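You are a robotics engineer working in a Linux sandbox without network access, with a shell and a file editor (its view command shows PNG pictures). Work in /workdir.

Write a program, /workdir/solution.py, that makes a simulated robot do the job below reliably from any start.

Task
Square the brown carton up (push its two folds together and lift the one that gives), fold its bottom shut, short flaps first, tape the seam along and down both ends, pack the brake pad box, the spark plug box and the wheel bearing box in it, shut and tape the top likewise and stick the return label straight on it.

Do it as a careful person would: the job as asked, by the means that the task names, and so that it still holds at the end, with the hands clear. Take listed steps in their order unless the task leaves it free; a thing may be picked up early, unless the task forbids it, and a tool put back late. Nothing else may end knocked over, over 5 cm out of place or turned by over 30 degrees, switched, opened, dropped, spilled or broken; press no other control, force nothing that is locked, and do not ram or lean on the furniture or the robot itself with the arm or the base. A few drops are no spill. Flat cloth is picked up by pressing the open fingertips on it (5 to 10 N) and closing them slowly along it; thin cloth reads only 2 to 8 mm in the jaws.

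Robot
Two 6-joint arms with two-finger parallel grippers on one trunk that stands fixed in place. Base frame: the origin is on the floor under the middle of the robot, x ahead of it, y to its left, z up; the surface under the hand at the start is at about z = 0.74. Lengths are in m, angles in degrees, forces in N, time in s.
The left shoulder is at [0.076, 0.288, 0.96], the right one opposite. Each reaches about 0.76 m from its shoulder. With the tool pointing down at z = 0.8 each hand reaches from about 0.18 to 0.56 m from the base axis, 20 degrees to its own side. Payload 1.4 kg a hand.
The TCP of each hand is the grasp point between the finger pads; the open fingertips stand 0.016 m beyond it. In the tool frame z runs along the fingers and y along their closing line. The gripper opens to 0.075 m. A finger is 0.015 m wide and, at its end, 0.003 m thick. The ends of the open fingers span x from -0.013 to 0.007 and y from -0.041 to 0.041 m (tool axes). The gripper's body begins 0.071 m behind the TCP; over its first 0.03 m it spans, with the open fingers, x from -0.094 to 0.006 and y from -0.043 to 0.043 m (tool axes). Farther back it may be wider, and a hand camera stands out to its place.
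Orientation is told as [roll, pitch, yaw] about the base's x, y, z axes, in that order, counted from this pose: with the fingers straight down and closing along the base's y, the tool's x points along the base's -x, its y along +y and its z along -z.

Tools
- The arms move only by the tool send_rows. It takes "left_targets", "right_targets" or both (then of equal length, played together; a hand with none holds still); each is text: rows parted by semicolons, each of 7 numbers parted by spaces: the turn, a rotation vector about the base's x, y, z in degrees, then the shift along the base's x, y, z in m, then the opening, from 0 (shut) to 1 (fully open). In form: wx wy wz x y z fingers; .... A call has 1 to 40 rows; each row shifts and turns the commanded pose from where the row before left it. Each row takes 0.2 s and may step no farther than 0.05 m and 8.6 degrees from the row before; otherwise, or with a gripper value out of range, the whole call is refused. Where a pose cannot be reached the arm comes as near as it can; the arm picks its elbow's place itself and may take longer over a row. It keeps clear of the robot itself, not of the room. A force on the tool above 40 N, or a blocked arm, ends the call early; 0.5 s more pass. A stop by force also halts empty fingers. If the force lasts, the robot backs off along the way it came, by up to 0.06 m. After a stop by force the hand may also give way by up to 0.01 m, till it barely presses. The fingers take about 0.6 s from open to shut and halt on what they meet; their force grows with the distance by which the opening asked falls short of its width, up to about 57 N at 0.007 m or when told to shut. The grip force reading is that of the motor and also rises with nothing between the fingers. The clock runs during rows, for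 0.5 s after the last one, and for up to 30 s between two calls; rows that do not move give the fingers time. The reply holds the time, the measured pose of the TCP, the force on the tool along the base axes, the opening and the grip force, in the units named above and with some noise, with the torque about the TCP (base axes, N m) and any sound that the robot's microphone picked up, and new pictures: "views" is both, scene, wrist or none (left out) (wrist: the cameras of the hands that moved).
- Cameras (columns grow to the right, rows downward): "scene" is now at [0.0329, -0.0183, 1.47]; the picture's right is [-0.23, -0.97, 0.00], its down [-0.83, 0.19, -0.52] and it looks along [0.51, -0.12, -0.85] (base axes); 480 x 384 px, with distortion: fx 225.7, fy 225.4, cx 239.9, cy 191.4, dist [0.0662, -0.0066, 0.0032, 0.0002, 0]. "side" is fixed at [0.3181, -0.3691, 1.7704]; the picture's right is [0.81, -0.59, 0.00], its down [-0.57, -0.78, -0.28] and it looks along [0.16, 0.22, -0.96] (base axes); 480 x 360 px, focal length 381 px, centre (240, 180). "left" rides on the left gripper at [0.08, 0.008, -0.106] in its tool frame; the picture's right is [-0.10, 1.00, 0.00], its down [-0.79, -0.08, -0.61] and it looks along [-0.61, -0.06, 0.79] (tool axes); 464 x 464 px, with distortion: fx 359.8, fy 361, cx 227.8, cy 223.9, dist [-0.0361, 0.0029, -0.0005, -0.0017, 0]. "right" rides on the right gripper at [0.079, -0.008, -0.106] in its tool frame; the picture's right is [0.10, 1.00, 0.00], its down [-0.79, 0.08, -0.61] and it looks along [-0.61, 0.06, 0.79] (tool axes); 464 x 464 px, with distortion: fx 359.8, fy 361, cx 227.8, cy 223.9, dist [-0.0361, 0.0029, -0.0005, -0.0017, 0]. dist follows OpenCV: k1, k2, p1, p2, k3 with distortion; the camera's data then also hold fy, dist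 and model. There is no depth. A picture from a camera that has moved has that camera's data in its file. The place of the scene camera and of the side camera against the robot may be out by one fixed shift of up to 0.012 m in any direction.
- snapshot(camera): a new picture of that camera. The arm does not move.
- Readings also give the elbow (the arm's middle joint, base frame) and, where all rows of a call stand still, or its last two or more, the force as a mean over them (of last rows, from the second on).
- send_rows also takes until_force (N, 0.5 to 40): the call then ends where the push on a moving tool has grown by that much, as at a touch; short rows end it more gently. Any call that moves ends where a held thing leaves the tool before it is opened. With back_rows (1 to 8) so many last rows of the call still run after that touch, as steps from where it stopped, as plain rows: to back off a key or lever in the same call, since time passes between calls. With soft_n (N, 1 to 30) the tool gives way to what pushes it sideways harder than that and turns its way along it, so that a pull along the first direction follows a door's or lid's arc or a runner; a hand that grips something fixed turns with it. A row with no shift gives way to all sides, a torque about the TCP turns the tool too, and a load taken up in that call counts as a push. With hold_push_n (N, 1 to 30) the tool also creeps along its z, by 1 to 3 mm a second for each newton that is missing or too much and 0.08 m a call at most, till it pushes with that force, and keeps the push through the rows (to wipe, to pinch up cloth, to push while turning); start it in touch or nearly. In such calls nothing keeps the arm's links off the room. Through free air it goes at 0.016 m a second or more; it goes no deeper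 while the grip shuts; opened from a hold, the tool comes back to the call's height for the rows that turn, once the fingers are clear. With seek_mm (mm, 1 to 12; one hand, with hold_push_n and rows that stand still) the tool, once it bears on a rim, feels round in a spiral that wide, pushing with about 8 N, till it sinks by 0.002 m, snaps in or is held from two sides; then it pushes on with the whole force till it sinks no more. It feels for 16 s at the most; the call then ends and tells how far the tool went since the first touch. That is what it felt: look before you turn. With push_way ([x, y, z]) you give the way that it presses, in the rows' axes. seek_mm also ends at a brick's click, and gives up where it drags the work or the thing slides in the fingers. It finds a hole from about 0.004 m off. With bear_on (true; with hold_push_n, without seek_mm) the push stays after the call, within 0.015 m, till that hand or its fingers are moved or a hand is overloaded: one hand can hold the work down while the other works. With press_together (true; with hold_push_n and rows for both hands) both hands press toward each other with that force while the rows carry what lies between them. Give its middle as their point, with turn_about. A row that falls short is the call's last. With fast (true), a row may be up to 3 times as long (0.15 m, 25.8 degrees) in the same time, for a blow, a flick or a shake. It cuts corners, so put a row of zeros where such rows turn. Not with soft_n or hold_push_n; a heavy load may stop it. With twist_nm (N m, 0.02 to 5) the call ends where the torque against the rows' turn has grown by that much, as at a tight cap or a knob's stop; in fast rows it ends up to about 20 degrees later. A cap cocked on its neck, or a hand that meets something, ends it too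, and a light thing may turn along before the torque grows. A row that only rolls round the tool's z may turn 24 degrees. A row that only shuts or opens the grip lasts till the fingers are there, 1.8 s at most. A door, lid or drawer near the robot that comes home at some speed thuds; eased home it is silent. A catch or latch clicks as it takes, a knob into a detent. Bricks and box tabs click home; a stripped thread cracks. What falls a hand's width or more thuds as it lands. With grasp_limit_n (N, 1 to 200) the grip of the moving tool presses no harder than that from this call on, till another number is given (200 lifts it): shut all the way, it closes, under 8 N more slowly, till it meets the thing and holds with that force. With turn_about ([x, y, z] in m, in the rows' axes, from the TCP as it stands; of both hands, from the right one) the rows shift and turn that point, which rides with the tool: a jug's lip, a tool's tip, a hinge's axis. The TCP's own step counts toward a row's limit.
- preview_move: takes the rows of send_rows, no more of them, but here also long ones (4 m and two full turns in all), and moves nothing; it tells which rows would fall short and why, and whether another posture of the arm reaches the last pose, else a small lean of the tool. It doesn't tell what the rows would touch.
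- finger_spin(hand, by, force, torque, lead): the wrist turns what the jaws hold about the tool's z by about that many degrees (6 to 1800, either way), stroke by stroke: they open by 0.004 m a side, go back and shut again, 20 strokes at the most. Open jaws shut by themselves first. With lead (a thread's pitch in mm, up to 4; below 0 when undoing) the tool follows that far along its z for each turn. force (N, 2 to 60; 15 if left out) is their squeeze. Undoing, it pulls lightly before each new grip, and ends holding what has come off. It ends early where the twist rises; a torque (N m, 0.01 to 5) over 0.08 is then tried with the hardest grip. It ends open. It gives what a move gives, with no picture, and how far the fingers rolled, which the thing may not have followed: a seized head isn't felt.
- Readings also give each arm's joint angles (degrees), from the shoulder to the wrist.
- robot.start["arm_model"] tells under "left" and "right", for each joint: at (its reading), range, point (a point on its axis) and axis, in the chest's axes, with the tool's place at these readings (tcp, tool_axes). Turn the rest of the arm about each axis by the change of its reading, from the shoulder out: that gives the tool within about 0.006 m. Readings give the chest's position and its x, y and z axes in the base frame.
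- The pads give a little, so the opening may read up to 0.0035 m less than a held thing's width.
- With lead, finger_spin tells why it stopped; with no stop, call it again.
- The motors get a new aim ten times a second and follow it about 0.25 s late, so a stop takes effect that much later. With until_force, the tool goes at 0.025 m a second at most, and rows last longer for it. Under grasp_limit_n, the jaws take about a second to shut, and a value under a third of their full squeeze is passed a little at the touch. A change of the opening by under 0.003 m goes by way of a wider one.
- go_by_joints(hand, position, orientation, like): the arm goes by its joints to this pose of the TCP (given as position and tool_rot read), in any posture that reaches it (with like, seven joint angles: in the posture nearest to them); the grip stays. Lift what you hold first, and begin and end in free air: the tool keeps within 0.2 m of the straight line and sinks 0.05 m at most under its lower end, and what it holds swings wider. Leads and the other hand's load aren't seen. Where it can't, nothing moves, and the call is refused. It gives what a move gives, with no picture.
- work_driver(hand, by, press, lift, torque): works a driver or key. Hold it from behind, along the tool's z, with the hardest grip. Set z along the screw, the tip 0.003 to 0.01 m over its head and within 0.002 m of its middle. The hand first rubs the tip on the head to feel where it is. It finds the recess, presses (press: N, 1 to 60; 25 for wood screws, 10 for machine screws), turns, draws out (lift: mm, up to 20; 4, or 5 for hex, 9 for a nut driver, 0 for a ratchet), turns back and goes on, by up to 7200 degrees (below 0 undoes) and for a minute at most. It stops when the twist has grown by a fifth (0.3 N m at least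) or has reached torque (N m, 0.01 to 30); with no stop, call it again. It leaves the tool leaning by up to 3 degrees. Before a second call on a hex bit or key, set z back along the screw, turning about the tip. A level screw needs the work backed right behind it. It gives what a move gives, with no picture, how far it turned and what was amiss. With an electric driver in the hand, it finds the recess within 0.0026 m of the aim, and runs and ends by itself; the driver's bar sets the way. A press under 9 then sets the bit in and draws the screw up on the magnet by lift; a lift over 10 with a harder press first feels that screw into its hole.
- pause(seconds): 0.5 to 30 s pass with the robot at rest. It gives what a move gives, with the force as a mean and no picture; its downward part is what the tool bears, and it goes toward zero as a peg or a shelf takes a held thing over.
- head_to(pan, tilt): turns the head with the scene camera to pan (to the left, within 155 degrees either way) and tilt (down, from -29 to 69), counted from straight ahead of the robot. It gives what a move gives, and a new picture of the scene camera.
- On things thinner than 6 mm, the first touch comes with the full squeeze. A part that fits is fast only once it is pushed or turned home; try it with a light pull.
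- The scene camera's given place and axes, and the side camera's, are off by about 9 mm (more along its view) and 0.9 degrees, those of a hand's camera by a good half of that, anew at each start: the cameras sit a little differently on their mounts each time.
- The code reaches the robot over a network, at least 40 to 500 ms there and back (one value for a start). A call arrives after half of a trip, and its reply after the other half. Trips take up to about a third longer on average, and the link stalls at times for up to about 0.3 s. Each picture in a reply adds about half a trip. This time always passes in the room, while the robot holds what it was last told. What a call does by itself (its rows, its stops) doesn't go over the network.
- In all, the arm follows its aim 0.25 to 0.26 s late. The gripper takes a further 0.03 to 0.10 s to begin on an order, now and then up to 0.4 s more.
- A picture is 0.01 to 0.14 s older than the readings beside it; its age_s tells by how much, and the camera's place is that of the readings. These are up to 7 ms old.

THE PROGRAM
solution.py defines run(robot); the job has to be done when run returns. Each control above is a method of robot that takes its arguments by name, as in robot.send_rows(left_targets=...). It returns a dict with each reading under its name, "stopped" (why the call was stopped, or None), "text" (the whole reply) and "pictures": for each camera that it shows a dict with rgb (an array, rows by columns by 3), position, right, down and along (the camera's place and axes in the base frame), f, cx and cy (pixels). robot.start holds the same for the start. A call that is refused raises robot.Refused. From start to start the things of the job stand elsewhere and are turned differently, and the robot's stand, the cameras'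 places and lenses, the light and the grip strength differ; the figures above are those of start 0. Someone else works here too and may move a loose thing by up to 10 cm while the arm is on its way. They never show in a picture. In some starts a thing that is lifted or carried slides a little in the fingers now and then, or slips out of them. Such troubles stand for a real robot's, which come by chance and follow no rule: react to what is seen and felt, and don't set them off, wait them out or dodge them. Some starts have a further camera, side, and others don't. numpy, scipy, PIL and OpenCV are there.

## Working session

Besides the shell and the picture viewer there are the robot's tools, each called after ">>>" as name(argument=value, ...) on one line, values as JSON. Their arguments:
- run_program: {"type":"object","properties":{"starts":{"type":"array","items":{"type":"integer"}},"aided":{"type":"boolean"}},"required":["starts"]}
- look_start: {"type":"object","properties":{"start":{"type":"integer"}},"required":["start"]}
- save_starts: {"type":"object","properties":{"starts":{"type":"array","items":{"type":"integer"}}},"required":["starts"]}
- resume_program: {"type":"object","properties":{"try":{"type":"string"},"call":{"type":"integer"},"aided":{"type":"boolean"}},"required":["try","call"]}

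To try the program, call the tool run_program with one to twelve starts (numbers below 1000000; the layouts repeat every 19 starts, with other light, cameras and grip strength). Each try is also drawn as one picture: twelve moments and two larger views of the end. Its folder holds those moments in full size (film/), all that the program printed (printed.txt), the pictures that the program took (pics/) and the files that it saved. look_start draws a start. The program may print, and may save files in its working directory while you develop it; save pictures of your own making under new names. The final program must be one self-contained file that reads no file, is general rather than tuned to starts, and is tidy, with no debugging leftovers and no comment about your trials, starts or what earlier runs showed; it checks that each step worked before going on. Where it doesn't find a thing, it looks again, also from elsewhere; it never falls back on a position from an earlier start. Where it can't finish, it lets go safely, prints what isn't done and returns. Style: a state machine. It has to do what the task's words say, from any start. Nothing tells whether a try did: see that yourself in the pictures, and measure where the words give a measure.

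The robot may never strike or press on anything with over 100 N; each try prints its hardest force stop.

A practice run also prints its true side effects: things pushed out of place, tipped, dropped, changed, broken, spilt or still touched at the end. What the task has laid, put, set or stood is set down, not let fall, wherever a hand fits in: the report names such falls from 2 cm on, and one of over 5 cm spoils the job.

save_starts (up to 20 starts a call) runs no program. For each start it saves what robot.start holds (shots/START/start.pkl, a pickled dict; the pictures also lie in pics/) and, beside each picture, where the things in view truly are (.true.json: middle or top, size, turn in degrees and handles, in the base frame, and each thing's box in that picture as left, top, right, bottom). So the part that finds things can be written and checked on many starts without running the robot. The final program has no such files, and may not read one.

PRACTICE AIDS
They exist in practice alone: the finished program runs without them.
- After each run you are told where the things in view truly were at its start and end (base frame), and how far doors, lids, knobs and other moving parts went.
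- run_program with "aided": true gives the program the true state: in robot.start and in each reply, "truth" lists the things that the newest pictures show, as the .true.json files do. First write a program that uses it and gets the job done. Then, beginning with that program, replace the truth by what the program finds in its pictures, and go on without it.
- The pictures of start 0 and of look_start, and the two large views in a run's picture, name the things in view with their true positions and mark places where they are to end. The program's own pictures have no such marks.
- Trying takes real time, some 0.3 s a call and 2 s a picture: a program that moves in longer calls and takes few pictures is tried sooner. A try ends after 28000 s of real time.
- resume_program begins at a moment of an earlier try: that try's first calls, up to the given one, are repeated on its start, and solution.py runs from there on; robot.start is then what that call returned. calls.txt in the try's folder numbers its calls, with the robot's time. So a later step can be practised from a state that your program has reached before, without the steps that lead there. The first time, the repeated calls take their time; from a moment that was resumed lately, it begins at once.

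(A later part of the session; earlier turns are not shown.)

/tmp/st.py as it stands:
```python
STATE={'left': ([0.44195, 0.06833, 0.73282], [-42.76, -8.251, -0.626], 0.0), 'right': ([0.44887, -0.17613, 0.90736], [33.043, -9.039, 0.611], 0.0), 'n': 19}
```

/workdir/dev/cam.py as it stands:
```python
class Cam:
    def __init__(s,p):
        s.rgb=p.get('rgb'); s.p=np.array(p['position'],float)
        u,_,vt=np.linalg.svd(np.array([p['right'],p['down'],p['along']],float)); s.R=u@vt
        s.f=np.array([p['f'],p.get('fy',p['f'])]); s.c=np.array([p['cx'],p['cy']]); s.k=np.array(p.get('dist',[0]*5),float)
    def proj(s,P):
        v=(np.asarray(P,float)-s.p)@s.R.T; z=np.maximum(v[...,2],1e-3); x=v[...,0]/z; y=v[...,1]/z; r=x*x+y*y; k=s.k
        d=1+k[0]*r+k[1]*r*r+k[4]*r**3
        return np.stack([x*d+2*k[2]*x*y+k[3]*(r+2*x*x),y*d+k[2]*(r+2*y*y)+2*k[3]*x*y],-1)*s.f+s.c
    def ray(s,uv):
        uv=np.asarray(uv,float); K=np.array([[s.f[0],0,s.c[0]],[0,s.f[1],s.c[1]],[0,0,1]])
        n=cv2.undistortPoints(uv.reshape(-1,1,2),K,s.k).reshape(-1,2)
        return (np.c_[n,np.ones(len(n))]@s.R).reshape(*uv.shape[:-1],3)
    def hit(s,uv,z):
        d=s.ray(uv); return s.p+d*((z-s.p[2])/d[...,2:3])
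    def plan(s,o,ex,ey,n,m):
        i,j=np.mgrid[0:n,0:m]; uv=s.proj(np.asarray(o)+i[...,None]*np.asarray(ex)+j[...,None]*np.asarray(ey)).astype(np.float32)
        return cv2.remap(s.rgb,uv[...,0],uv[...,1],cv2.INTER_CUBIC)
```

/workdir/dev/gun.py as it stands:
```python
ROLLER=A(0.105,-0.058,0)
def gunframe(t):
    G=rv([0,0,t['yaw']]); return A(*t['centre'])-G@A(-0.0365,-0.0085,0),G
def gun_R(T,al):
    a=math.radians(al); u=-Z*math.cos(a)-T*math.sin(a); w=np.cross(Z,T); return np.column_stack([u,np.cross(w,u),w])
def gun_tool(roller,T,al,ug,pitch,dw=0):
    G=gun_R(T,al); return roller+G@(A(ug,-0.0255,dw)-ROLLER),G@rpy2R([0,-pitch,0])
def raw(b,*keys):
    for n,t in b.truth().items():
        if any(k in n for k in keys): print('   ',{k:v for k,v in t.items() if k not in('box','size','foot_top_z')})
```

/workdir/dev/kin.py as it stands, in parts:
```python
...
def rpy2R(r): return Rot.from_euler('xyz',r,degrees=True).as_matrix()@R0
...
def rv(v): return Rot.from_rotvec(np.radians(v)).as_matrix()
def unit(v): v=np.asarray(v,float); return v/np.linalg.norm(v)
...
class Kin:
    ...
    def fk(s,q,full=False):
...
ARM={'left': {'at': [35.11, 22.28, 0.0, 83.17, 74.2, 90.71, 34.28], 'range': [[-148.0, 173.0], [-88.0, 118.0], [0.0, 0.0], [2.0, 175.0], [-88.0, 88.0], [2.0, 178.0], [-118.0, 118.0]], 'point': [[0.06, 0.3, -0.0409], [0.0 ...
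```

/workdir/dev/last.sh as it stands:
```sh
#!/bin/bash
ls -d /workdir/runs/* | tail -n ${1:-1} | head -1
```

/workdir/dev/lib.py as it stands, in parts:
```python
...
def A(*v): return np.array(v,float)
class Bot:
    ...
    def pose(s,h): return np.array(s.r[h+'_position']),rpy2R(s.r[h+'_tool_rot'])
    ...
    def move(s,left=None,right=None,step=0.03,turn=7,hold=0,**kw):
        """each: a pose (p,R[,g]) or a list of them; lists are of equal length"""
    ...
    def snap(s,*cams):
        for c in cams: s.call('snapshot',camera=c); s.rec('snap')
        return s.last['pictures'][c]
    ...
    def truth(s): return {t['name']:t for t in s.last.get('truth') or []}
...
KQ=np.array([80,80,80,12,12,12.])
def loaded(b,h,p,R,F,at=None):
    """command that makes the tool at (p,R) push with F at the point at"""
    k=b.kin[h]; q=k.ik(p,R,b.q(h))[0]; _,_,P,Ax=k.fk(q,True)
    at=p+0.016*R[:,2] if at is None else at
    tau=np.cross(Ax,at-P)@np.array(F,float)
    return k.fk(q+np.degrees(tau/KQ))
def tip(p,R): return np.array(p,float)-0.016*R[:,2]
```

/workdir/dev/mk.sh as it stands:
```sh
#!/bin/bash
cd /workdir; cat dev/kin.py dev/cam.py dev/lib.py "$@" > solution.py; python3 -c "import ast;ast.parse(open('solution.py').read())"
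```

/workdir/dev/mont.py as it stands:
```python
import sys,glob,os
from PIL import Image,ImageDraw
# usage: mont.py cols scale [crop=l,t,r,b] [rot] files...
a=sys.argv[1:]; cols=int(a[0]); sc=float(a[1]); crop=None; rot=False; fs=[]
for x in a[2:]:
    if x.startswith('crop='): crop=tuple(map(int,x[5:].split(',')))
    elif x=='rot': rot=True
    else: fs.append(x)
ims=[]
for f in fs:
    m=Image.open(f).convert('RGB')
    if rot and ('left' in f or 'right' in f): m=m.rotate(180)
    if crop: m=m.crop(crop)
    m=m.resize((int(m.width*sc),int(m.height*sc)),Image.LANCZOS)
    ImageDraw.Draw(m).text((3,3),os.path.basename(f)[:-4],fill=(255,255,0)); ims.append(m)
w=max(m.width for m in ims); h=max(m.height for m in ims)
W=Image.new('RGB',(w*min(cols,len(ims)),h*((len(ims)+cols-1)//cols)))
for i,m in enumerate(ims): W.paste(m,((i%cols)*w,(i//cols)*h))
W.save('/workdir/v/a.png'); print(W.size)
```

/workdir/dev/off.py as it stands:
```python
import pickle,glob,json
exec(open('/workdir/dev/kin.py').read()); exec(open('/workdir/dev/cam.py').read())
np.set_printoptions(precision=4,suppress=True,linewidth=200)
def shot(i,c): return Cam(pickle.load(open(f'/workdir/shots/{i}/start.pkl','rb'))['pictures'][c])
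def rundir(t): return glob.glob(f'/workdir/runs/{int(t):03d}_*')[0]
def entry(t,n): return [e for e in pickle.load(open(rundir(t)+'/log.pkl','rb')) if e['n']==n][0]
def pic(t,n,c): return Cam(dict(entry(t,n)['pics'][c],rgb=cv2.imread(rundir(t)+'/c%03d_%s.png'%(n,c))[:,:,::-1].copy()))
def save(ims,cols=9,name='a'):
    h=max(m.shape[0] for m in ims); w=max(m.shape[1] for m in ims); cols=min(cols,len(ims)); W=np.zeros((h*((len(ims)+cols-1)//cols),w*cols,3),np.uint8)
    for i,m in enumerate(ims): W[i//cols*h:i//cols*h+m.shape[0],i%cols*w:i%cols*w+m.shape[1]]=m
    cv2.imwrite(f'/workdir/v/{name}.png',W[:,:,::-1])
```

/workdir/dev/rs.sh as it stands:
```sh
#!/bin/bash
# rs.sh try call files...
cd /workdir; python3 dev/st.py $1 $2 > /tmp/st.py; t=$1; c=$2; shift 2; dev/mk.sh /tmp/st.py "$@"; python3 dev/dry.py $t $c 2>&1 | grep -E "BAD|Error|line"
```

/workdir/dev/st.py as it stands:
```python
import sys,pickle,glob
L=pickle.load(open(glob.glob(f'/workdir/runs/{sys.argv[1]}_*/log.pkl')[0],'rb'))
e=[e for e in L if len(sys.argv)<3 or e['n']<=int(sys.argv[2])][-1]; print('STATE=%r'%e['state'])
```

```bash
cd /workdir; cat >> dev/gun.py <<'E'
def held(b,h='right'):
    t=b.truth().get('red tape gun')
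    if not t: return None
    p,R=b.pose(h); d=R.T@(A(*t['centre'])-t['handles'][0]); e=R.T@(A(*t['handles'][0])-p)
    pit=math.degrees(math.atan2(d[2],-d[0])); u=unit(d*[1,0,1])
    print('   held pitch %.1f ug %.3f'%(pit,-0.13-e@u),'e',e.round(3),'d',d.round(3))
    return pit,-0.13-e@u
E
cat > dev/x5.py <<'E'
def run(robot):
    b=Bot(robot,STATE)
    b.snap('right'); pitch,ug=held(b) or (35,-0.1)
    T=unit(A(1,0.15,0))
    b.move(right=[(A(0.35,-0.4,1.0),None),gun_tool(A(0.42,-0.25,0.82),T,-25,ug,pitch)],views='both',step=0.02,turn=6); pitch,ug=held(b) or (35,-0.1)
    R=rpy2R([0,-20,-90])
    b.move(left=[(tip(A(0.44,-0.03,0.85),R),R,1),(tip(A(0.44,-0.03,0.78),R),R,1)])
    b.move(left=loaded(b,'left',tip(A(0.44,-0.03,0.745),R),R,(0,0,-12)),step=0.01)
    b.move(right=gun_tool(A(0.40,-0.21,0.80),T,-25,ug,pitch),views='both',step=0.02,turn=6); pitch,ug=held(b) or (35,-0.1)
    b.snap('left'); raw(b,'tape')
E
dev/rs.sh 013 8 dev/gun.py dev/x5.py; python3 dev/dry.py 013 8
```

```text
5 right [ 0.282 -0.226  0.938] [ 49.  53.  96.  88. 140.  17.] BAD 3 (3, np.float64(0.071), 21, array([ 49.,  53.,  96.,  88., 140.,  17.]))
   held pitch 33.6 ug -0.099 e [ 0.03   0.006 -0.011] d [-0.078  0.014  0.052]
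2 right [ 0.299 -0.266  0.964] [ 44.  21. 116.  80. 144. -18.] 
   held pitch 11.3 ug -0.093 e [ 0.086 -0.042  0.24 ] d [-0.058 -0.074  0.012]
3 left [ 0.436 -0.02   0.796] [ 39.  53.  70.  45.  76. -48.] 
4 left [0.409 0.006 0.718] [ 39.  60.  74.  41.  76. -48.] 
5 right [ 0.282 -0.226  0.938] [ 49.  53.  96.  88. 140.  17.] BAD 3 (3, np.float64(0.071), 21, array([ 49.,  53.,  96.,  88., 140.,  17.]))
   held pitch -10.8 ug -0.063 e [ 0.012 -0.064  0.293] d [-0.059 -0.073 -0.011]
    {'name': 'red tape gun', 'centre': [0.474, -0.478, 0.918], 'yaw': 8.0, 'tilt': 13, 'handles': [[0.386, -0.508, 0.938]]}
```

```bash
cd /workdir; cat > dev/aik.py <<'E'
class Arm:
    """closed-form kinematics; angles as the readings give them"""
    def __init__(s,m,chest=(0,0,0.96)):
        k=Kin(m,chest); s.k=k; s.rng=k.rng
        s.base=k.pt[0]*[1,1,0]+[0,0,k.pt[1][2]]
        z6=k.R[:,2]; a=k.ax[4]
        t=np.linalg.lstsq(np.column_stack([z6,-a]),k.pt[4]-k.pt[5],rcond=None)[0]
        W=k.pt[5]+t[0]*z6
        s.wrist=k.R.T@(W-k.tcp)
        s.sh=np.hypot(*(k.pt[1]-s.base)[:2]); s.L=[np.linalg.norm(k.pt[2]-k.pt[1]),np.linalg.norm(k.pt[3]-k.pt[2]),np.linalg.norm(W-k.pt[3])]
        s.sg=np.ones(6); s.q0=np.zeros(6)
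        r0=s.raw(k.tcp,k.R)[0]; r1=s.raw(*k.fk(k.at+3))[0]
        s.sg=np.sign(r1-r0); s.q0=k.at-s.sg*r0
    def raw(s,p,R):
        W=p+R@s.wrist-s.base; yaw=np.arctan2(W[...,1],W[...,0]); c,sn=np.cos(yaw),np.sin(yaw)
        e=np.stack([c,sn,0*c],-1); n=np.stack([-sn,c,0*c],-1); z=R[...,2]
        side=np.arcsin(np.clip((z*n).sum(-1),-1,1)); pit=np.arctan2((z*e).sum(-1),-z[...,2])
        ax5=-e*np.cos(pit)[...,None]-np.array([0,0,1.])*np.sin(pit)[...,None]
        roll=np.arctan2((ax5*R[...,1]).sum(-1),(ax5*R[...,0]).sum(-1))
        r=np.hypot(W[...,0],W[...,1])-s.sh-s.L[2]*np.sin(pit); h=W[...,2]+s.L[2]*np.cos(pit); D=np.hypot(r,h)
        a,b=s.L[:2]; up=np.arctan2(r,h)-np.arccos(np.clip((a*a+D*D-b*b)/(2*a*D),-1,1))
        bend=np.pi-np.arccos(np.clip((a*a+b*b-D*D)/(2*a*b),-1,1))
        return np.degrees(np.stack([yaw,up,bend,np.pi-pit-up-bend,side,roll],-1)),a+b-D
    def ik(s,p,R):
        """joint angles and the margin (degrees) to the nearest limit"""
        r,slack=s.raw(np.asarray(p,float),R); q=s.q0+s.sg*r
        m=np.minimum(q-s.rng[:,0],s.rng[:,1]-q).min(-1)
        return q,np.minimum(m,slack*1000)
E
cat > /tmp/t.py <<'E'
exec(open('/workdir/dev/off.py').read()); exec(open('/workdir/dev/aik.py').read())
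for h in ARM:
    a=Arm(ARM[h]); print(a.wrist,a.L,a.sh,a.sg,a.q0,a.base)
    rs=np.random.RandomState(0); E=[]
    for i in range(300):
        q=np.array([rs.uniform(-60,60),rs.uniform(-10,80),rs.uniform(30,130),rs.uniform(-60,80),rs.uniform(15,165),rs.uniform(-110,110)])
        p,R=a.k.fk(q); qq,m=a.ik(p,R); E.append(np.abs(qq-q).max())
    print(np.percentile(E,[50,90,99]))
E
python3 /tmp/t.py
```

```text
[-0.044   0.     -0.1664] [np.float64(0.26402246116571215), np.float64(0.2522715600300596), np.float64(0.07393823091826857)] 0.019948433522459865 [-1.  1.  1.  1.  1.  1.] [  0.0013  -0.0079  13.7549 -13.7574  89.9975   0.0014] [0.06 0.3  0.96]
[0.0076 0.0222 3.6515]
[-0.044   0.     -0.1663] [np.float64(0.26404202317055525), np.float64(0.25228767310354266), np.float64(0.07397619881134414)] 0.020011246837716035 [ 1.  1.  1.  1. -1. -1.] [ -0.0066   0.0009  13.7415 -13.7383  90.0012  -0.0101] [ 0.06 -0.3   0.96]
[0.0107 0.0261 3.7609]
```

```bash
cd /workdir; cat > /tmp/t.py <<'E'
exec(open('/workdir/dev/off.py').read()); exec(open('/workdir/dev/aik.py').read())
Z=np.array([0,0,1.]); A=lambda *v:np.array(v,float)
exec(open('/workdir/dev/gun.py').read())
a=Arm(ARM['right'])
als=np.arange(-60,81,5)
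def rng(roller,T,pitch,rev):
    G=np.array([gun_R(T,al) for al in als]); R=G@rpy2R([0,-pitch,0])@rv([0,0,180*rev]); p=roller+G@(A(-0.09,-0.0255,0)-ROLLER)
    q,m=a.ik(p,R); return m>4
def s(ok): return '%4d..%3d'%(als[ok].min(),als[ok].max()) if ok.any() else '    -    '
for rev,pitch in[(0,10),(0,35),(0,60),(0,85),(1,10),(1,35),(1,60)]:
  print('rev',rev,'pitch',pitch); out=[]
  for yaw in range(0,360,15):
    T=rv([0,0,yaw])@A(1,0,0); best=None
    for x in np.arange(0.30,0.52,0.04):
      for y in np.arange(-0.3,0.16,0.05):
        sc=0; txt=''
        for zt in (0.93,0.845):
            c=A(x,y,zt); r=[rng(c-0.132*T-0.045*Z,T,pitch,rev),rng(c-0.12*T+0.012*Z,T,pitch,rev),rng(c+0.012*Z,T,pitch,rev),rng(c+0.12*T+0.012*Z,T,pitch,rev),rng(c+0.132*T-0.045*Z,T,pitch,rev)]
            if not all(k.any() for k in r) or als[r[0]].min()>-10: sc=-999; break
            sc+=min(als[r[4]].max(),als[r[3]].max(),65)+min(-als[r[0]].min(),30)*0.5; txt+=' |'+' '.join(s(k) for k in r[::2])
        if sc>-500 and (best is None or sc>best[0]): best=(sc,yaw,round(x,2),round(y,2),txt)
    if best: out.append(best)
  for o in sorted(out,reverse=True)[:4]: print('  ',*o)
E
python3 /tmp/t.py
```

```text
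rev 0 pitch 10
   120.0 165 0.34 -0.2  | -10.. 75  -10.. 70  -45.. 80 | -20.. 65  -30.. 50  -60.. 80
   32.5 75 0.3 -0.05  | -40.. 25  -55..  5  -60..  5 | -15.. 50  -45.. 25  -60.. 15
   30.0 60 0.38 -0.1  | -30.. 35  -60.. 15  -60..  5 | -10.. 50  -45.. 25  -60.. 15
   27.5 45 0.46 -0.15  | -35.. 30  -60.. 10  -60..  0 | -25.. 45  -60.. 20  -60..  5
rev 0 pitch 35
   65.0 135 0.34 -0.3  | -10.. 60  -10.. 30  -40..-15 | -20.. 45  -30.. 30  -60.. 80
   55.0 165 0.3 -0.15  | -10.. 60  -10.. 15  -45..-25 | -20.. 45  -30.. 15  -60.. 80
   40.0 45 0.38 -0.25  | -60.. 20  -50..  5  -55..  5 | -60.. 45  -40.. 20  -45.. 15
   35.0 75 0.3 -0.1  | -60.. 10  -50..  0  -55..  5 | -60.. 45  -40.. 20  -45.. 15
rev 0 pitch 60
   7.5 30 0.42 -0.25  | -25..-10  -60..-15  -60..-10 | -60.. 15  -50..  0  -55..  0
   5.0 75 0.3 -0.0  | -20.. -5  -60..-15  -60..-10 | -60.. 20  -50..  0  -60..  0
   2.5 45 0.42 -0.15  | -25.. -5  -60..-15  -60..-10 | -60.. 15  -50..  0  -60.. -5
   0.0 60 0.34 -0.05  | -35..-15  -60..-15  -60..-10 | -60.. 15  -50..  0  -60.. -5
rev 0 pitch 85
   -10.0 60 0.3 -0.0  | -35..-25  -60..-20  -60..-15 | -60..  5  -55..-10  -60..-10
   -10.0 45 0.38 -0.05  | -40..-20  -60..-20  -60..-20 | -40..  5  -55..-10  -60..-10
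   -10.0 30 0.42 -0.15  | -35..-20  -60..-20  -60..-20 | -35..  5  -55..-10  -60..-10
   -10.0 15 0.46 -0.25  | -40..-20  -60..-20  -60..-20 | -35..  5  -55..-10  -60..-10
rev 1 pitch 10
   160.0 165 0.3 -0.0  | -60.. 75  -60.. 80  -60.. 80 | -60.. 55  -60.. 70  -60.. 65
   160.0 150 0.3 -0.2  | -35.. 55  -50.. 70  -55.. 65 | -45.. 40  -50.. 35  -55.. 65
   160.0 135 0.3 -0.2  | -55.. 55  -60.. 80  -60.. 80 | -55.. 30  -60.. 50  -60.. 80
   160.0 120 0.3 -0.25  | -50.. 55  -60.. 80  -60.. 70 | -50.. 30  -60.. 55  -55.. 70
rev 1 pitch 35
   160.0 150 0.3 -0.05  | -30.. 80  -60.. 80  -60.. 80 | -40.. 70  -60.. 80  -60.. 80
   160.0 135 0.34 -0.15  | -30.. 80  -50.. 80  -60.. 70 | -40.. 70  -60.. 80  -60.. 75
   160.0 120 0.38 -0.2  | -35.. 80  -60.. 80  -60.. 75 | -45.. 75  -60.. 80  -60.. 75
   160.0 105 0.38 -0.3  | -30.. 80  -55.. 80  -60.. 70 | -40.. 70  -60.. 80  -60.. 75
rev 1 pitch 60
   47.5 135 0.3 -0.1  | -10.. 80   -5.. 25  -60.. 20 | -25.. 80  -40.. 55  -60.. 40
   47.5 105 0.38 -0.2  | -15.. 75  -20.. 15  -60.. 15 | -35.. 80  -55.. 45  -60.. 30
   47.5 90 0.38 -0.3  | -15.. 75  -15.. 15  -60.. 15 | -30.. 80  -50.. 50  -60.. 35
   45.0 120 0.34 -0.15  | -10.. 80  -10.. 20  -60.. 20 | -30.. 80  -45.. 50  -60.. 35
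```

```bash
cd /workdir; cat > /tmp/t2.py <<'E'
exec(open('/tmp/t.py').read().split('for rev,pitch')[0])
for pitch in (25,40):
 for yaw in (0,30,60,90,150,180,210):
    T=rv([0,0,yaw])@A(1,0,0); c=A(0.44,-0.24,0.766)
    print(pitch,yaw,[s(rng(c+k*T,T,pitch,0)) for k in(-0.1,0,0.1)])
E
python3 /tmp/t2.py; sed -i 's/a=Arm(ARM\[.right.\])/a=Arm(ARM["left"])/; s/np.arange(-0.3,0.16,0.05)/np.arange(-0.2,0.16,0.05)/' /tmp/t.py; python3 /tmp/t.py | head -12; sed -i 's/ARM\["left"\]/ARM["right"]/' /tmp/t.py
```

```text
25 0 [' -60..-40', ' -60..-40', ' -60..-45']
25 30 [' -60.. 30', ' -50.. 20', ' -60..  5']
25 60 ['    -    ', '    -    ', '    -    ']
25 90 ['    -    ', '    -    ', '    -    ']
25 150 [' -20.. 55', ' -40..-25', ' -60..-50']
25 180 ['  15.. 75', '   5.. 80', '  -5.. 80']
25 210 ['    -    ', '    -    ', '    -    ']
40 0 [' -60..-15', ' -60..-15', ' -60..-20']
40 30 [' -30.. 25', ' -40.. 15', ' -60..  5']
40 60 ['    -    ', '    -    ', '    -    ']
40 90 ['    -    ', '    -    ', '    -    ']
40 150 [' -15.. 60', ' -30.. 10', ' -45..-20']
40 180 ['  10.. 75', '   0.. 80', ' -10.. 80']
40 210 ['  40.. 70', '    -    ', '    -    ']
rev 0 pitch 10
   45.0 105 0.3 0.1  | -10.. 75  -20.. 65  -55.. 20 | -20.. 65  -35.. 45  -60.. 10
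   35.0 345 0.34 0.05  | -40.. 25  -60..  5  -60..  5 | -20.. 45  -50.. 20  -60.. 10
   30.0 330 0.3 -0.05  | -35.. 35  -60.. 10  -60..  0 | -20.. 50  -60.. 25  -60.. 10
   10.0 0 0.46 0.15  | -60..  0  -55..-10  -60..-10 | -60.. 25  -55..  5  -60.. -5
rev 0 pitch 35
   20.0 345 0.34 0.05  | -35.. 10  -60.. -5  -60.. -5 | -30.. 30  -45.. 10  -60..  5
   15.0 0 0.46 0.1  | -35.. 15  -60..  0  -60..-10 | -30.. 30  -55.. 10  -60..  0
   12.5 330 0.3 -0.05  | -40.. 15  -60.. -5  -60.. -5 | -25.. 30  -50.. 10  -60..  0
   -10.0 315 0.3 -0.1  | -60.. -5  -60..-15  -60..-20 | -45.. 10  -60.. -5  -60..-15
rev 0 pitch 60
   7.5 0 0.42 0.15  | -25.. -5  -60..-15  -60..-10 | -60.. 15  -50..  0  -60.. -5
```

```bash
cd /workdir; cat > dev/x5.py <<'E'
def run(robot):
    b=Bot(robot,STATE)
    b.snap('right'); pitch,ug=held(b) or (35,-0.1)
    T=rv([0,0,25])@X
    R=rpy2R([0,-25,-90])
    b.move(left=[(tip(A(0.44,0.035,0.85),R),R,1),(tip(A(0.44,0.035,0.78),R),R,1)])
    b.move(left=loaded(b,'left',tip(A(0.44,0.035,0.745),R),R,(0,0,-12)),step=0.01)
    b.move(right=[(A(0.38,-0.4,1.0),None),gun_tool(A(0.40,-0.30,0.83),T,-15,ug,pitch)],views='both',step=0.02,turn=6); pitch,ug=held(b) or (35,-0.1)
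    b.snap('left'); raw(b,'tape')
E
dev/rs.sh 013 8 dev/gun.py dev/x5.py
```

```text
(no output)
```

>>> resume_program(try="013_start14", call=8, aided=true)

```text
start 14: the program ran to its end; ended at 28 s after 5 calls; force stops 0; side effects: rt carton left is still touched; rt gun is still touched; picture: runs/014_start14/film.png
truly, at the start (base frame, m): brown carton middle [0.46, -0.06, 0.742], turned -90.0 degrees; brake pad box middle [0.321, 0.267, 0.757], turned -93.0 degrees; brown carton inside top [0.415, -0.06, 0.828], turned -90.0 degrees; spark plug box middle [0.365, 0.119, 0.753], turned -65.0 degrees; wheel bearing box middle [0.545, 0.323, 0.752], turned 61.0 degrees; return label middle [0.585, 0.19, 0.815], turned -90.0 degrees; brown carton front bottom flap middle [0.366, -0.06, 0.742], turned to 0.0 degrees (shut 90.0, open 0.0); brown carton left bottom flap middle [0.37, -0.025, 0.749], turned to 0.0 degrees (shut 90.0, open 0.0); brown carton back bottom flap middle [0.366, -0.23, 0.752], turned to 0.0 degrees (shut 90.0, open 0.0); brown carton left wall middle [0.46, -0.025, 0.749], turned to 2.0 degrees (shut 90.0, open 0.0); brown carton back wall middle [0.46, -0.23, 0.752], turned to 178.0 degrees (shut 90.0, open 0.0); brown carton left top flap middle [0.55, -0.025, 0.749], turned to 0.0 degrees (shut 90.0, open 0.0); brown carton front top flap middle [0.554, -0.06, 0.742], turned to 0.0 degrees (shut 90.0, open 0.0); label feeder middle [0.611, 0.19, 0.777], turned -90.0 degrees; brown carton back top flap middle [0.554, -0.23, 0.752], turned to 0.0 degrees (shut 90.0, open 0.0)
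truly, at the end (base frame, m): brown carton middle [0.46, -0.06, 0.742], turned -90.0 degrees; brake pad box middle [0.321, 0.267, 0.757], turned -93.0 degrees; brown carton inside top [0.416, -0.06, 0.828], turned -90.0 degrees; spark plug box middle [0.365, 0.119, 0.753], turned -65.0 degrees; wheel bearing box middle [0.545, 0.323, 0.752], turned 61.0 degrees; return label middle [0.585, 0.19, 0.815], turned -90.0 degrees; brown carton left wall middle [0.461, -0.025, 0.748], turned to 2.0 degrees (shut 90.0, open 0.0); red tape gun middle [0.318, -0.332, 0.936], turned 47.0 degrees; brown carton left bottom flap middle [0.371, -0.025, 0.748], turned to 0.0 degrees (shut 90.0, open 0.0); brown carton front bottom flap middle [0.367, -0.06, 0.742], turned to 0.0 degrees (shut 90.0, open 0.0); brown carton left top flap middle [0.55, -0.025, 0.748], turned to 0.0 degrees (shut 90.0, open 0.0); brown carton front top flap middle [0.554, -0.061, 0.742], turned to 0.0 degrees (shut 90.0, open 0.0); label feeder middle [0.611, 0.19, 0.777], turned -90.0 degrees; brown carton back bottom flap middle [0.366, -0.23, 0.752], turned to 0.0 degrees (shut 90.0, open 0.0); brown carton back wall middle [0.46, -0.23, 0.752], turned to 178.0 degrees (shut 90.0, open 0.0); brown carton back top flap middle [0.554, -0.23, 0.752], turned to 0.0 degrees (shut 90.0, open 0.0)
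truly, parts that move: brown carton front bottom flap turns from 90 (shut) to 0 (open) degrees: 0 at the start, 0 to 0 on the way, 0 at the end; brown carton left bottom flap turns from 90 (shut) to 0 (open) degrees: 0 at the start, 0 to 0 on the way, 0 at the end; brown carton back bottom flap turns from 90 (shut) to 0 (open) degrees: 0 at the start, 0 to 0 on the way, 0 at the end; brown carton left wall turns from 90 (shut) to 0 (open) degrees: 2 at the start, 2 to 2 on the way, 2 at the end; brown carton back wall turns from 90 (shut) to 0 (open) degrees: 178 at the start, 178 to 178 on the way, 178 at the end; brown carton left top flap turns from 90 (shut) to 0 (open) degrees: 0 at the start, 0 to 0 on the way, 0 at the end; brown carton front top flap turns from 90 (shut) to 0 (open) degrees: 0 at the start, 0 to 0 on the way, 0 at the end; brown carton back top flap turns from 90 (shut) to 0 (open) degrees: 0 at the start, 0 to 0 on the way, 0 at the end
   held pitch 34.4 ug -0.096 e [ 0.033  0.008 -0.012] d [-0.077  0.015  0.053]
#10 t19 l p[0.439 0.043 0.801] e[-1 1 6] [1 0 1] F[-1 0 0] o0.0750 g0
#11 t21 l p[0.425 0.051 0.761] e[15 -15 39] [-3 -3 0] F[-2 2 15] o0.0744 g0
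#12 t27 r p[0.319 -0.333 0.997] e[-5  3 -18] [4 4 -1] F[1 2 -3] o0.0218 g51
   held pitch 33.1 ug -0.096 e [ 0.031  0.001 -0.014] d [-0.079  0.014  0.051]
    {'name': 'red tape gun', 'centre': [0.318, -0.332, 0.936], 'yaw': 47.0, 'tilt': 84, 'handles': [[0.317, -0.344, 1.03]]}
```

```bash
cd /workdir; python3 dev/mont.py 3 1.1 rot runs/013_start14/c00[367]_right.png $(dev/last.sh)/c01[2-9]*.png
```

```text
(1584, 1020)
```

View /workdir/v/a.png

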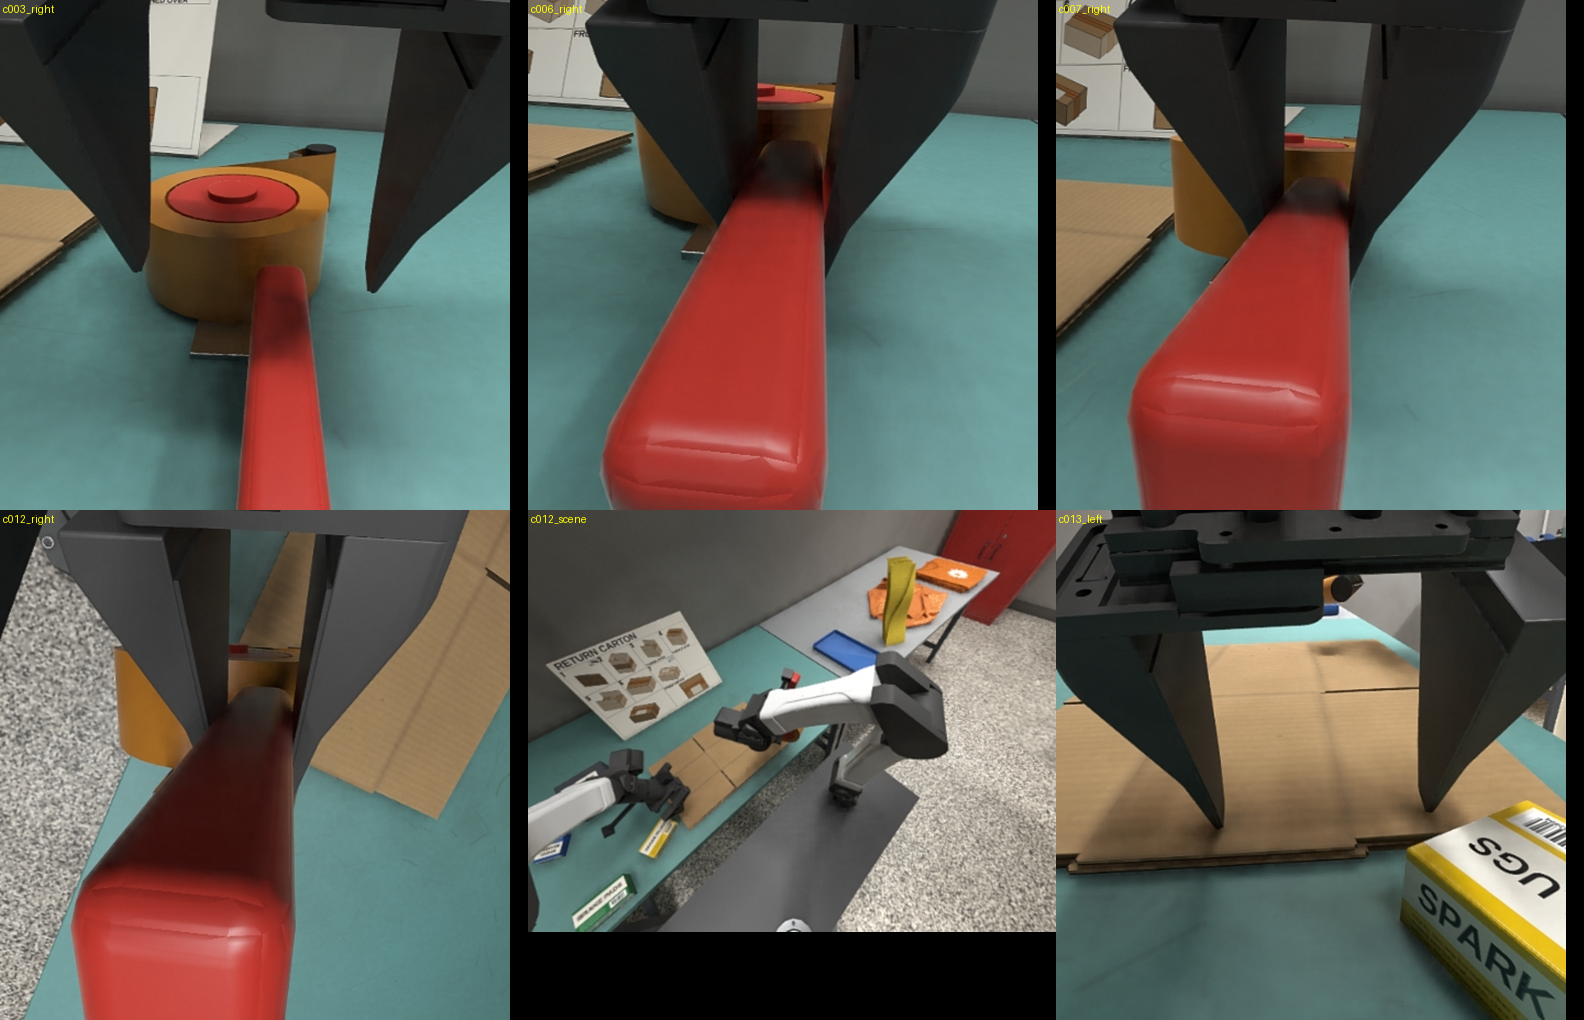

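```bash
cd /workdir; cat > dev/x6.py <<'E'
def run(robot):
    b=Bot(robot,STATE); pitch,ug=33.5,-0.096
    T=rv([0,0,25])@X; p0=A(0.385,-0.30,0.765)
    def go(p,al,**k):
        b.move(right=gun_tool(p,T,al,ug,pitch),step=0.01,turn=3,hold=2,**k); b.snap('left')
        for n,t in b.truth().items():
            if 'gun' in n: print('     ',t['centre'],t['handles'],t['tilt'],b.r['right_ft_torque'])
            elif 'tape' in n or 'strip' in n: print(t)
    go(p0+0.03*Z,-15); go(p0+0.015*Z,-15); go(p0,-15); go(p0-0.01*Z,-15)
    for s in (0.04,0.08,0.12): go(p0-0.01*Z+s*T,-15)
    go(p0+0.01*Z+0.12*T,-10); go(p0+0.04*Z+0.12*T,-10); go(p0+0.07*Z+0.11*T,-10); go(p0+0.1*Z+0.08*T,-10)
    b.snap('side')
E
dev/rs.sh 014 13 dev/gun.py dev/x6.py
```

```text
(no output)
```

>>> resume_program(try="014_start14", call=13, aided=true)

```text
start 14: the program ran to its end; ended at 51 s after 23 calls; force stops 0; side effects: rt carton left is still touched; rt carton left bottom is still touched; rt gun is still touched; picture: runs/015_start14/film.png
truly, at the start (base frame, m): brown carton middle [0.46, -0.06, 0.742], turned -90.0 degrees; brake pad box middle [0.321, 0.267, 0.757], turned -93.0 degrees; brown carton inside top [0.415, -0.06, 0.828], turned -90.0 degrees; spark plug box middle [0.365, 0.119, 0.753], turned -65.0 degrees; wheel bearing box middle [0.545, 0.323, 0.752], turned 61.0 degrees; return label middle [0.585, 0.19, 0.815], turned -90.0 degrees; brown carton front bottom flap middle [0.366, -0.06, 0.742], turned to 0.0 degrees (shut 90.0, open 0.0); brown carton left bottom flap middle [0.37, -0.025, 0.749], turned to 0.0 degrees (shut 90.0, open 0.0); brown carton back bottom flap middle [0.366, -0.23, 0.752], turned to 0.0 degrees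 (shut 90.0, open 0.0); brown carton left wall middle [0.46, -0.025, 0.749], turned to 2.0 degrees (shut 90.0, open 0.0); brown carton back wall middle [0.46, -0.23, 0.752], turned to 178.0 degrees (shut 90.0, open 0.0); brown carton left top flap middle [0.55, -0.025, 0.749], turned to 0.0 degrees (shut 90.0, open 0.0); brown carton front top flap middle [0.554, -0.06, 0.742], turned to 0.0 degrees (shut 90.0, open 0.0); label feeder middle [0.611, 0.19, 0.777], turned -90.0 degrees; brown carton back top flap middle [0.554, -0.23, 0.752], turned to 0.0 degrees (shut 90.0, open 0.0)
truly, at the end (base frame, m): brown carton middle [0.462, -0.061, 0.742], turned -90.0 degrees; brake pad box middle [0.321, 0.267, 0.757], turned -93.0 degrees; brown carton inside top [0.417, -0.061, 0.828], turned -90.0 degrees; spark plug box middle [0.365, 0.119, 0.753], turned -65.0 degrees; wheel bearing box middle [0.545, 0.323, 0.752], turned 61.0 degrees; return label middle [0.585, 0.19, 0.815], turned -90.0 degrees; brown carton left wall middle [0.462, -0.026, 0.748], turned to 2.0 degrees (shut 90.0, open 0.0); red tape gun middle [0.394, -0.295, 0.979], turned 40.0 degrees; brown carton left bottom flap middle [0.372, -0.025, 0.748], turned to 0.2 degrees (shut 90.0, open 0.0); brown carton front bottom flap middle [0.368, -0.06, 0.742], turned to 0.0 degrees (shut 90.0, open 0.0); brown carton left top flap middle [0.552, -0.027, 0.748], turned to 0.0 degrees (shut 90.0, open 0.0); brown carton front top flap middle [0.556, -0.062, 0.742], turned to 0.0 degrees (shut 90.0, open 0.0); label feeder middle [0.611, 0.19, 0.777], turned -90.0 degrees; brown carton back wall middle [0.46, -0.231, 0.752], turned to 178.0 degrees (shut 90.0, open 0.0); brown carton back bottom flap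 middle [0.366, -0.23, 0.751], turned to 0.4 degrees (shut 90.0, open 0.0); brown carton back top flap middle [0.554, -0.232, 0.752], turned to 0.0 degrees (shut 90.0, open 0.0)
truly, parts that move: brown carton front bottom flap turns from 90 (shut) to 0 (open) degrees: 0 at the start, 0 to 0 on the way, 0 at the end; brown carton left bottom flap turns from 90 (shut) to 0 (open) degrees: 0 at the start, 0 to 0.2 on the way, 0.2 at the end; brown carton back bottom flap turns from 90 (shut) to 0 (open) degrees: 0 at the start, 0 to 0.4 on the way, 0.4 at the end; brown carton left wall turns from 90 (shut) to 0 (open) degrees: 2 at the start, 2 to 2 on the way, 2 at the end; brown carton back wall turns from 90 (shut) to 0 (open) degrees: 178 at the start, 178 to 178 on the way, 178 at the end; brown carton left top flap turns from 90 (shut) to 0 (open) degrees: 0 at the start, 0 to 0 on the way, 0 at the end; brown carton front top flap turns from 90 (shut) to 0 (open) degrees: 0 at the start, 0 to 0 on the way, 0 at the end; brown carton back top flap turns from 90 (shut) to 0 (open) degrees: 0 at the start, 0 to 0 on the way, 0 at the end
#14 t29 r p[0.305 -0.334 0.968] e[-5  2 -13] [4 3 0] F[1 -1 -3] o0.0219 g51
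      [0.304, -0.334, 0.905] [[0.301, -0.345, 1.0]] 84 [0.0, 0.1, -0.01]
#16 t31 r p[0.304 -0.334 0.952] e[-5  2 -13] [4 3 0] F[0 -1 -3] o0.0219 g51
      [0.303, -0.334, 0.891] [[0.3, -0.345, 0.985]] 85 [0.02, 0.03, 0.01]
#18 t33 r p[0.309 -0.334 0.947] e[-1 1 -3] [3 0 0] F[0 0 -1] o0.0219 g51
      [0.311, -0.335, 0.886] [[0.303, -0.345, 0.98]] 87 [0.06, -0.08, 0.03]
#20 t34 r p[0.312 -0.334 0.944] e[2 2 3] [3 -2 -1] F[0 0 2] o0.0219 g51
      [0.317, -0.336, 0.883] [[0.305, -0.345, 0.977]] 88 [0.11, -0.17, 0.04]
#22 t37 r p[0.342 -0.32  0.943] e[-4 -1 2] [1 -3 -1] F[-1 0 1] o0.0219 g51
      [0.347, -0.321, 0.882] [[0.334, -0.328, 0.976]] 90 [0.11, -0.28, 0.05]
#24 t39 r p[0.378 -0.302 0.943] e[-4 -1 3] [1 -2 -1] F[-1 -1 0] o0.0219 g51
      [0.383, -0.304, 0.882] [[0.37, -0.31, 0.976]] 90 [0.08, -0.28, -0.01]
#26 t41 r p[0.416 -0.285 0.943] e[-2 -1 2] [2 -3 -1] F[-2 -1 -2] o0.0219 g51
      [0.421, -0.286, 0.882] [[0.408, -0.293, 0.976]] 89 [0.08, -0.31, 0.0]
#28 t44 r p[0.427 -0.276 0.956] e[-6  1 -11] [2 1 0] F[-2 0 -3] o0.0219 g51
      [0.424, -0.278, 0.894] [[0.424, -0.283, 0.989]] 87 [0.04, -0.09, -0.02]
#30 t46 r p[0.428 -0.276 0.972] e[-5  2 -26] [1 3 0] F[-1 0 -5] o0.0219 g51
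      [0.422, -0.279, 0.91] [[0.426, -0.282, 1.005]] 87 [-0.01, -0.09, 0.02]
#32 t48 r p[0.419 -0.281 1.002] e[-5  1 -25] [1 4 0] F[0 0 -5] o0.0219 g51
      [0.413, -0.284, 0.94] [[0.418, -0.287, 1.035]] 87 [-0.04, -0.07, 0.01]
#34 t50 r p[0.399 -0.291 1.041] e[2  4 -16] [2 2 0] F[2 1 -3] o0.0219 g51
      [0.394, -0.295, 0.979] [[0.397, -0.298, 1.074]] 87 [-0.02, -0.07, 0.0]
```

```bash
cd /workdir; python3 dev/mont.py 4 2 rot crop=150,40,350,190 $(dev/last.sh)/c0*left.png
```

```text
(1600, 900)
```

View /workdir/v/a.png

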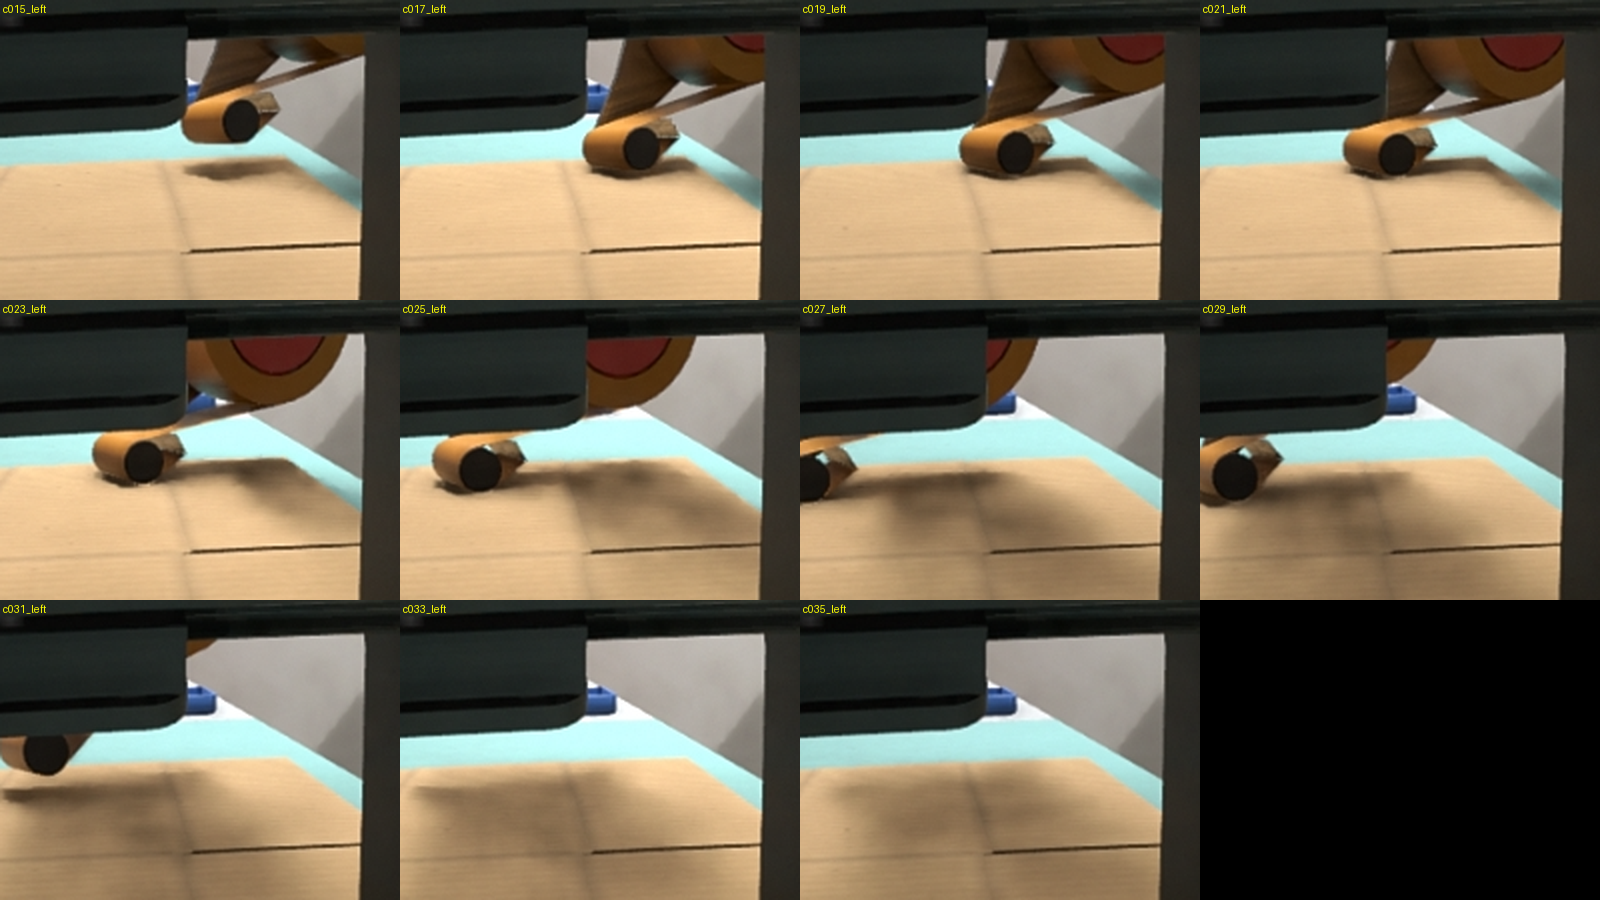

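```bash
cd /workdir; cat >> dev/gun.py <<'E'
def wrench(b,h,p,R,loads):
    k=b.kin[h]; q=k.ik(p,R,b.q(h))[0]; _,_,P,Ax=k.fk(q,True)
    tau=sum(np.cross(Ax,at-P)@np.array(F,float) for at,F in loads)
    return k.fk(q+np.degrees(tau/KQ))
def gun_cmd(b,roller,T,al,ug,pitch,F=(0,0,0),W=3.6):
    p,R=gun_tool(roller,T,al,ug,pitch); G=gun_R(T,al)
    return wrench(b,'right',p,R,[(roller,F),(roller+G@(A(-0.02,-0.01,0)-ROLLER),W*Z)])
E
cat > dev/x6.py <<'E'
def run(robot):
    b=Bot(robot,STATE); pitch,ug=33.5,-0.096
    T=rv([0,0,25])@X; p0=A(0.37,-0.30,0.765)
    def go(p,al,F,**k):
        b.move(right=gun_cmd(b,p,T,al,ug,pitch,-F*Z),step=0.01,turn=3,hold=2,**k); b.snap('left')
        for n,t in b.truth().items():
            if 'gun' in n: print('     ',t['centre'],t['handles'],t['tilt'],b.r['right_ft_torque'])
            elif 'tape' in n or 'strip' in n: print(t)
    go(p0+0.02*Z,-10,0); go(p0,-10,6); go(p0,-10,14); go(p0+0.03*T,-10,14); go(p0+0.03*T,-10,22); go(p0+0.06*T,-10,22)
    go(p0+0.06*T,-25,8); go(p0+0.06*T,-38,8); go(p0+0.09*T,-38,8); go(p0+0.12*T,-25,8)
    go(p0+0.02*Z+0.12*T,-25,0);  go(p0+0.05*Z+0.12*T,-25,0)
    b.snap('side')
E
dev/rs.sh 014 13 dev/gun.py dev/x6.py
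```

```text
(no output)
```

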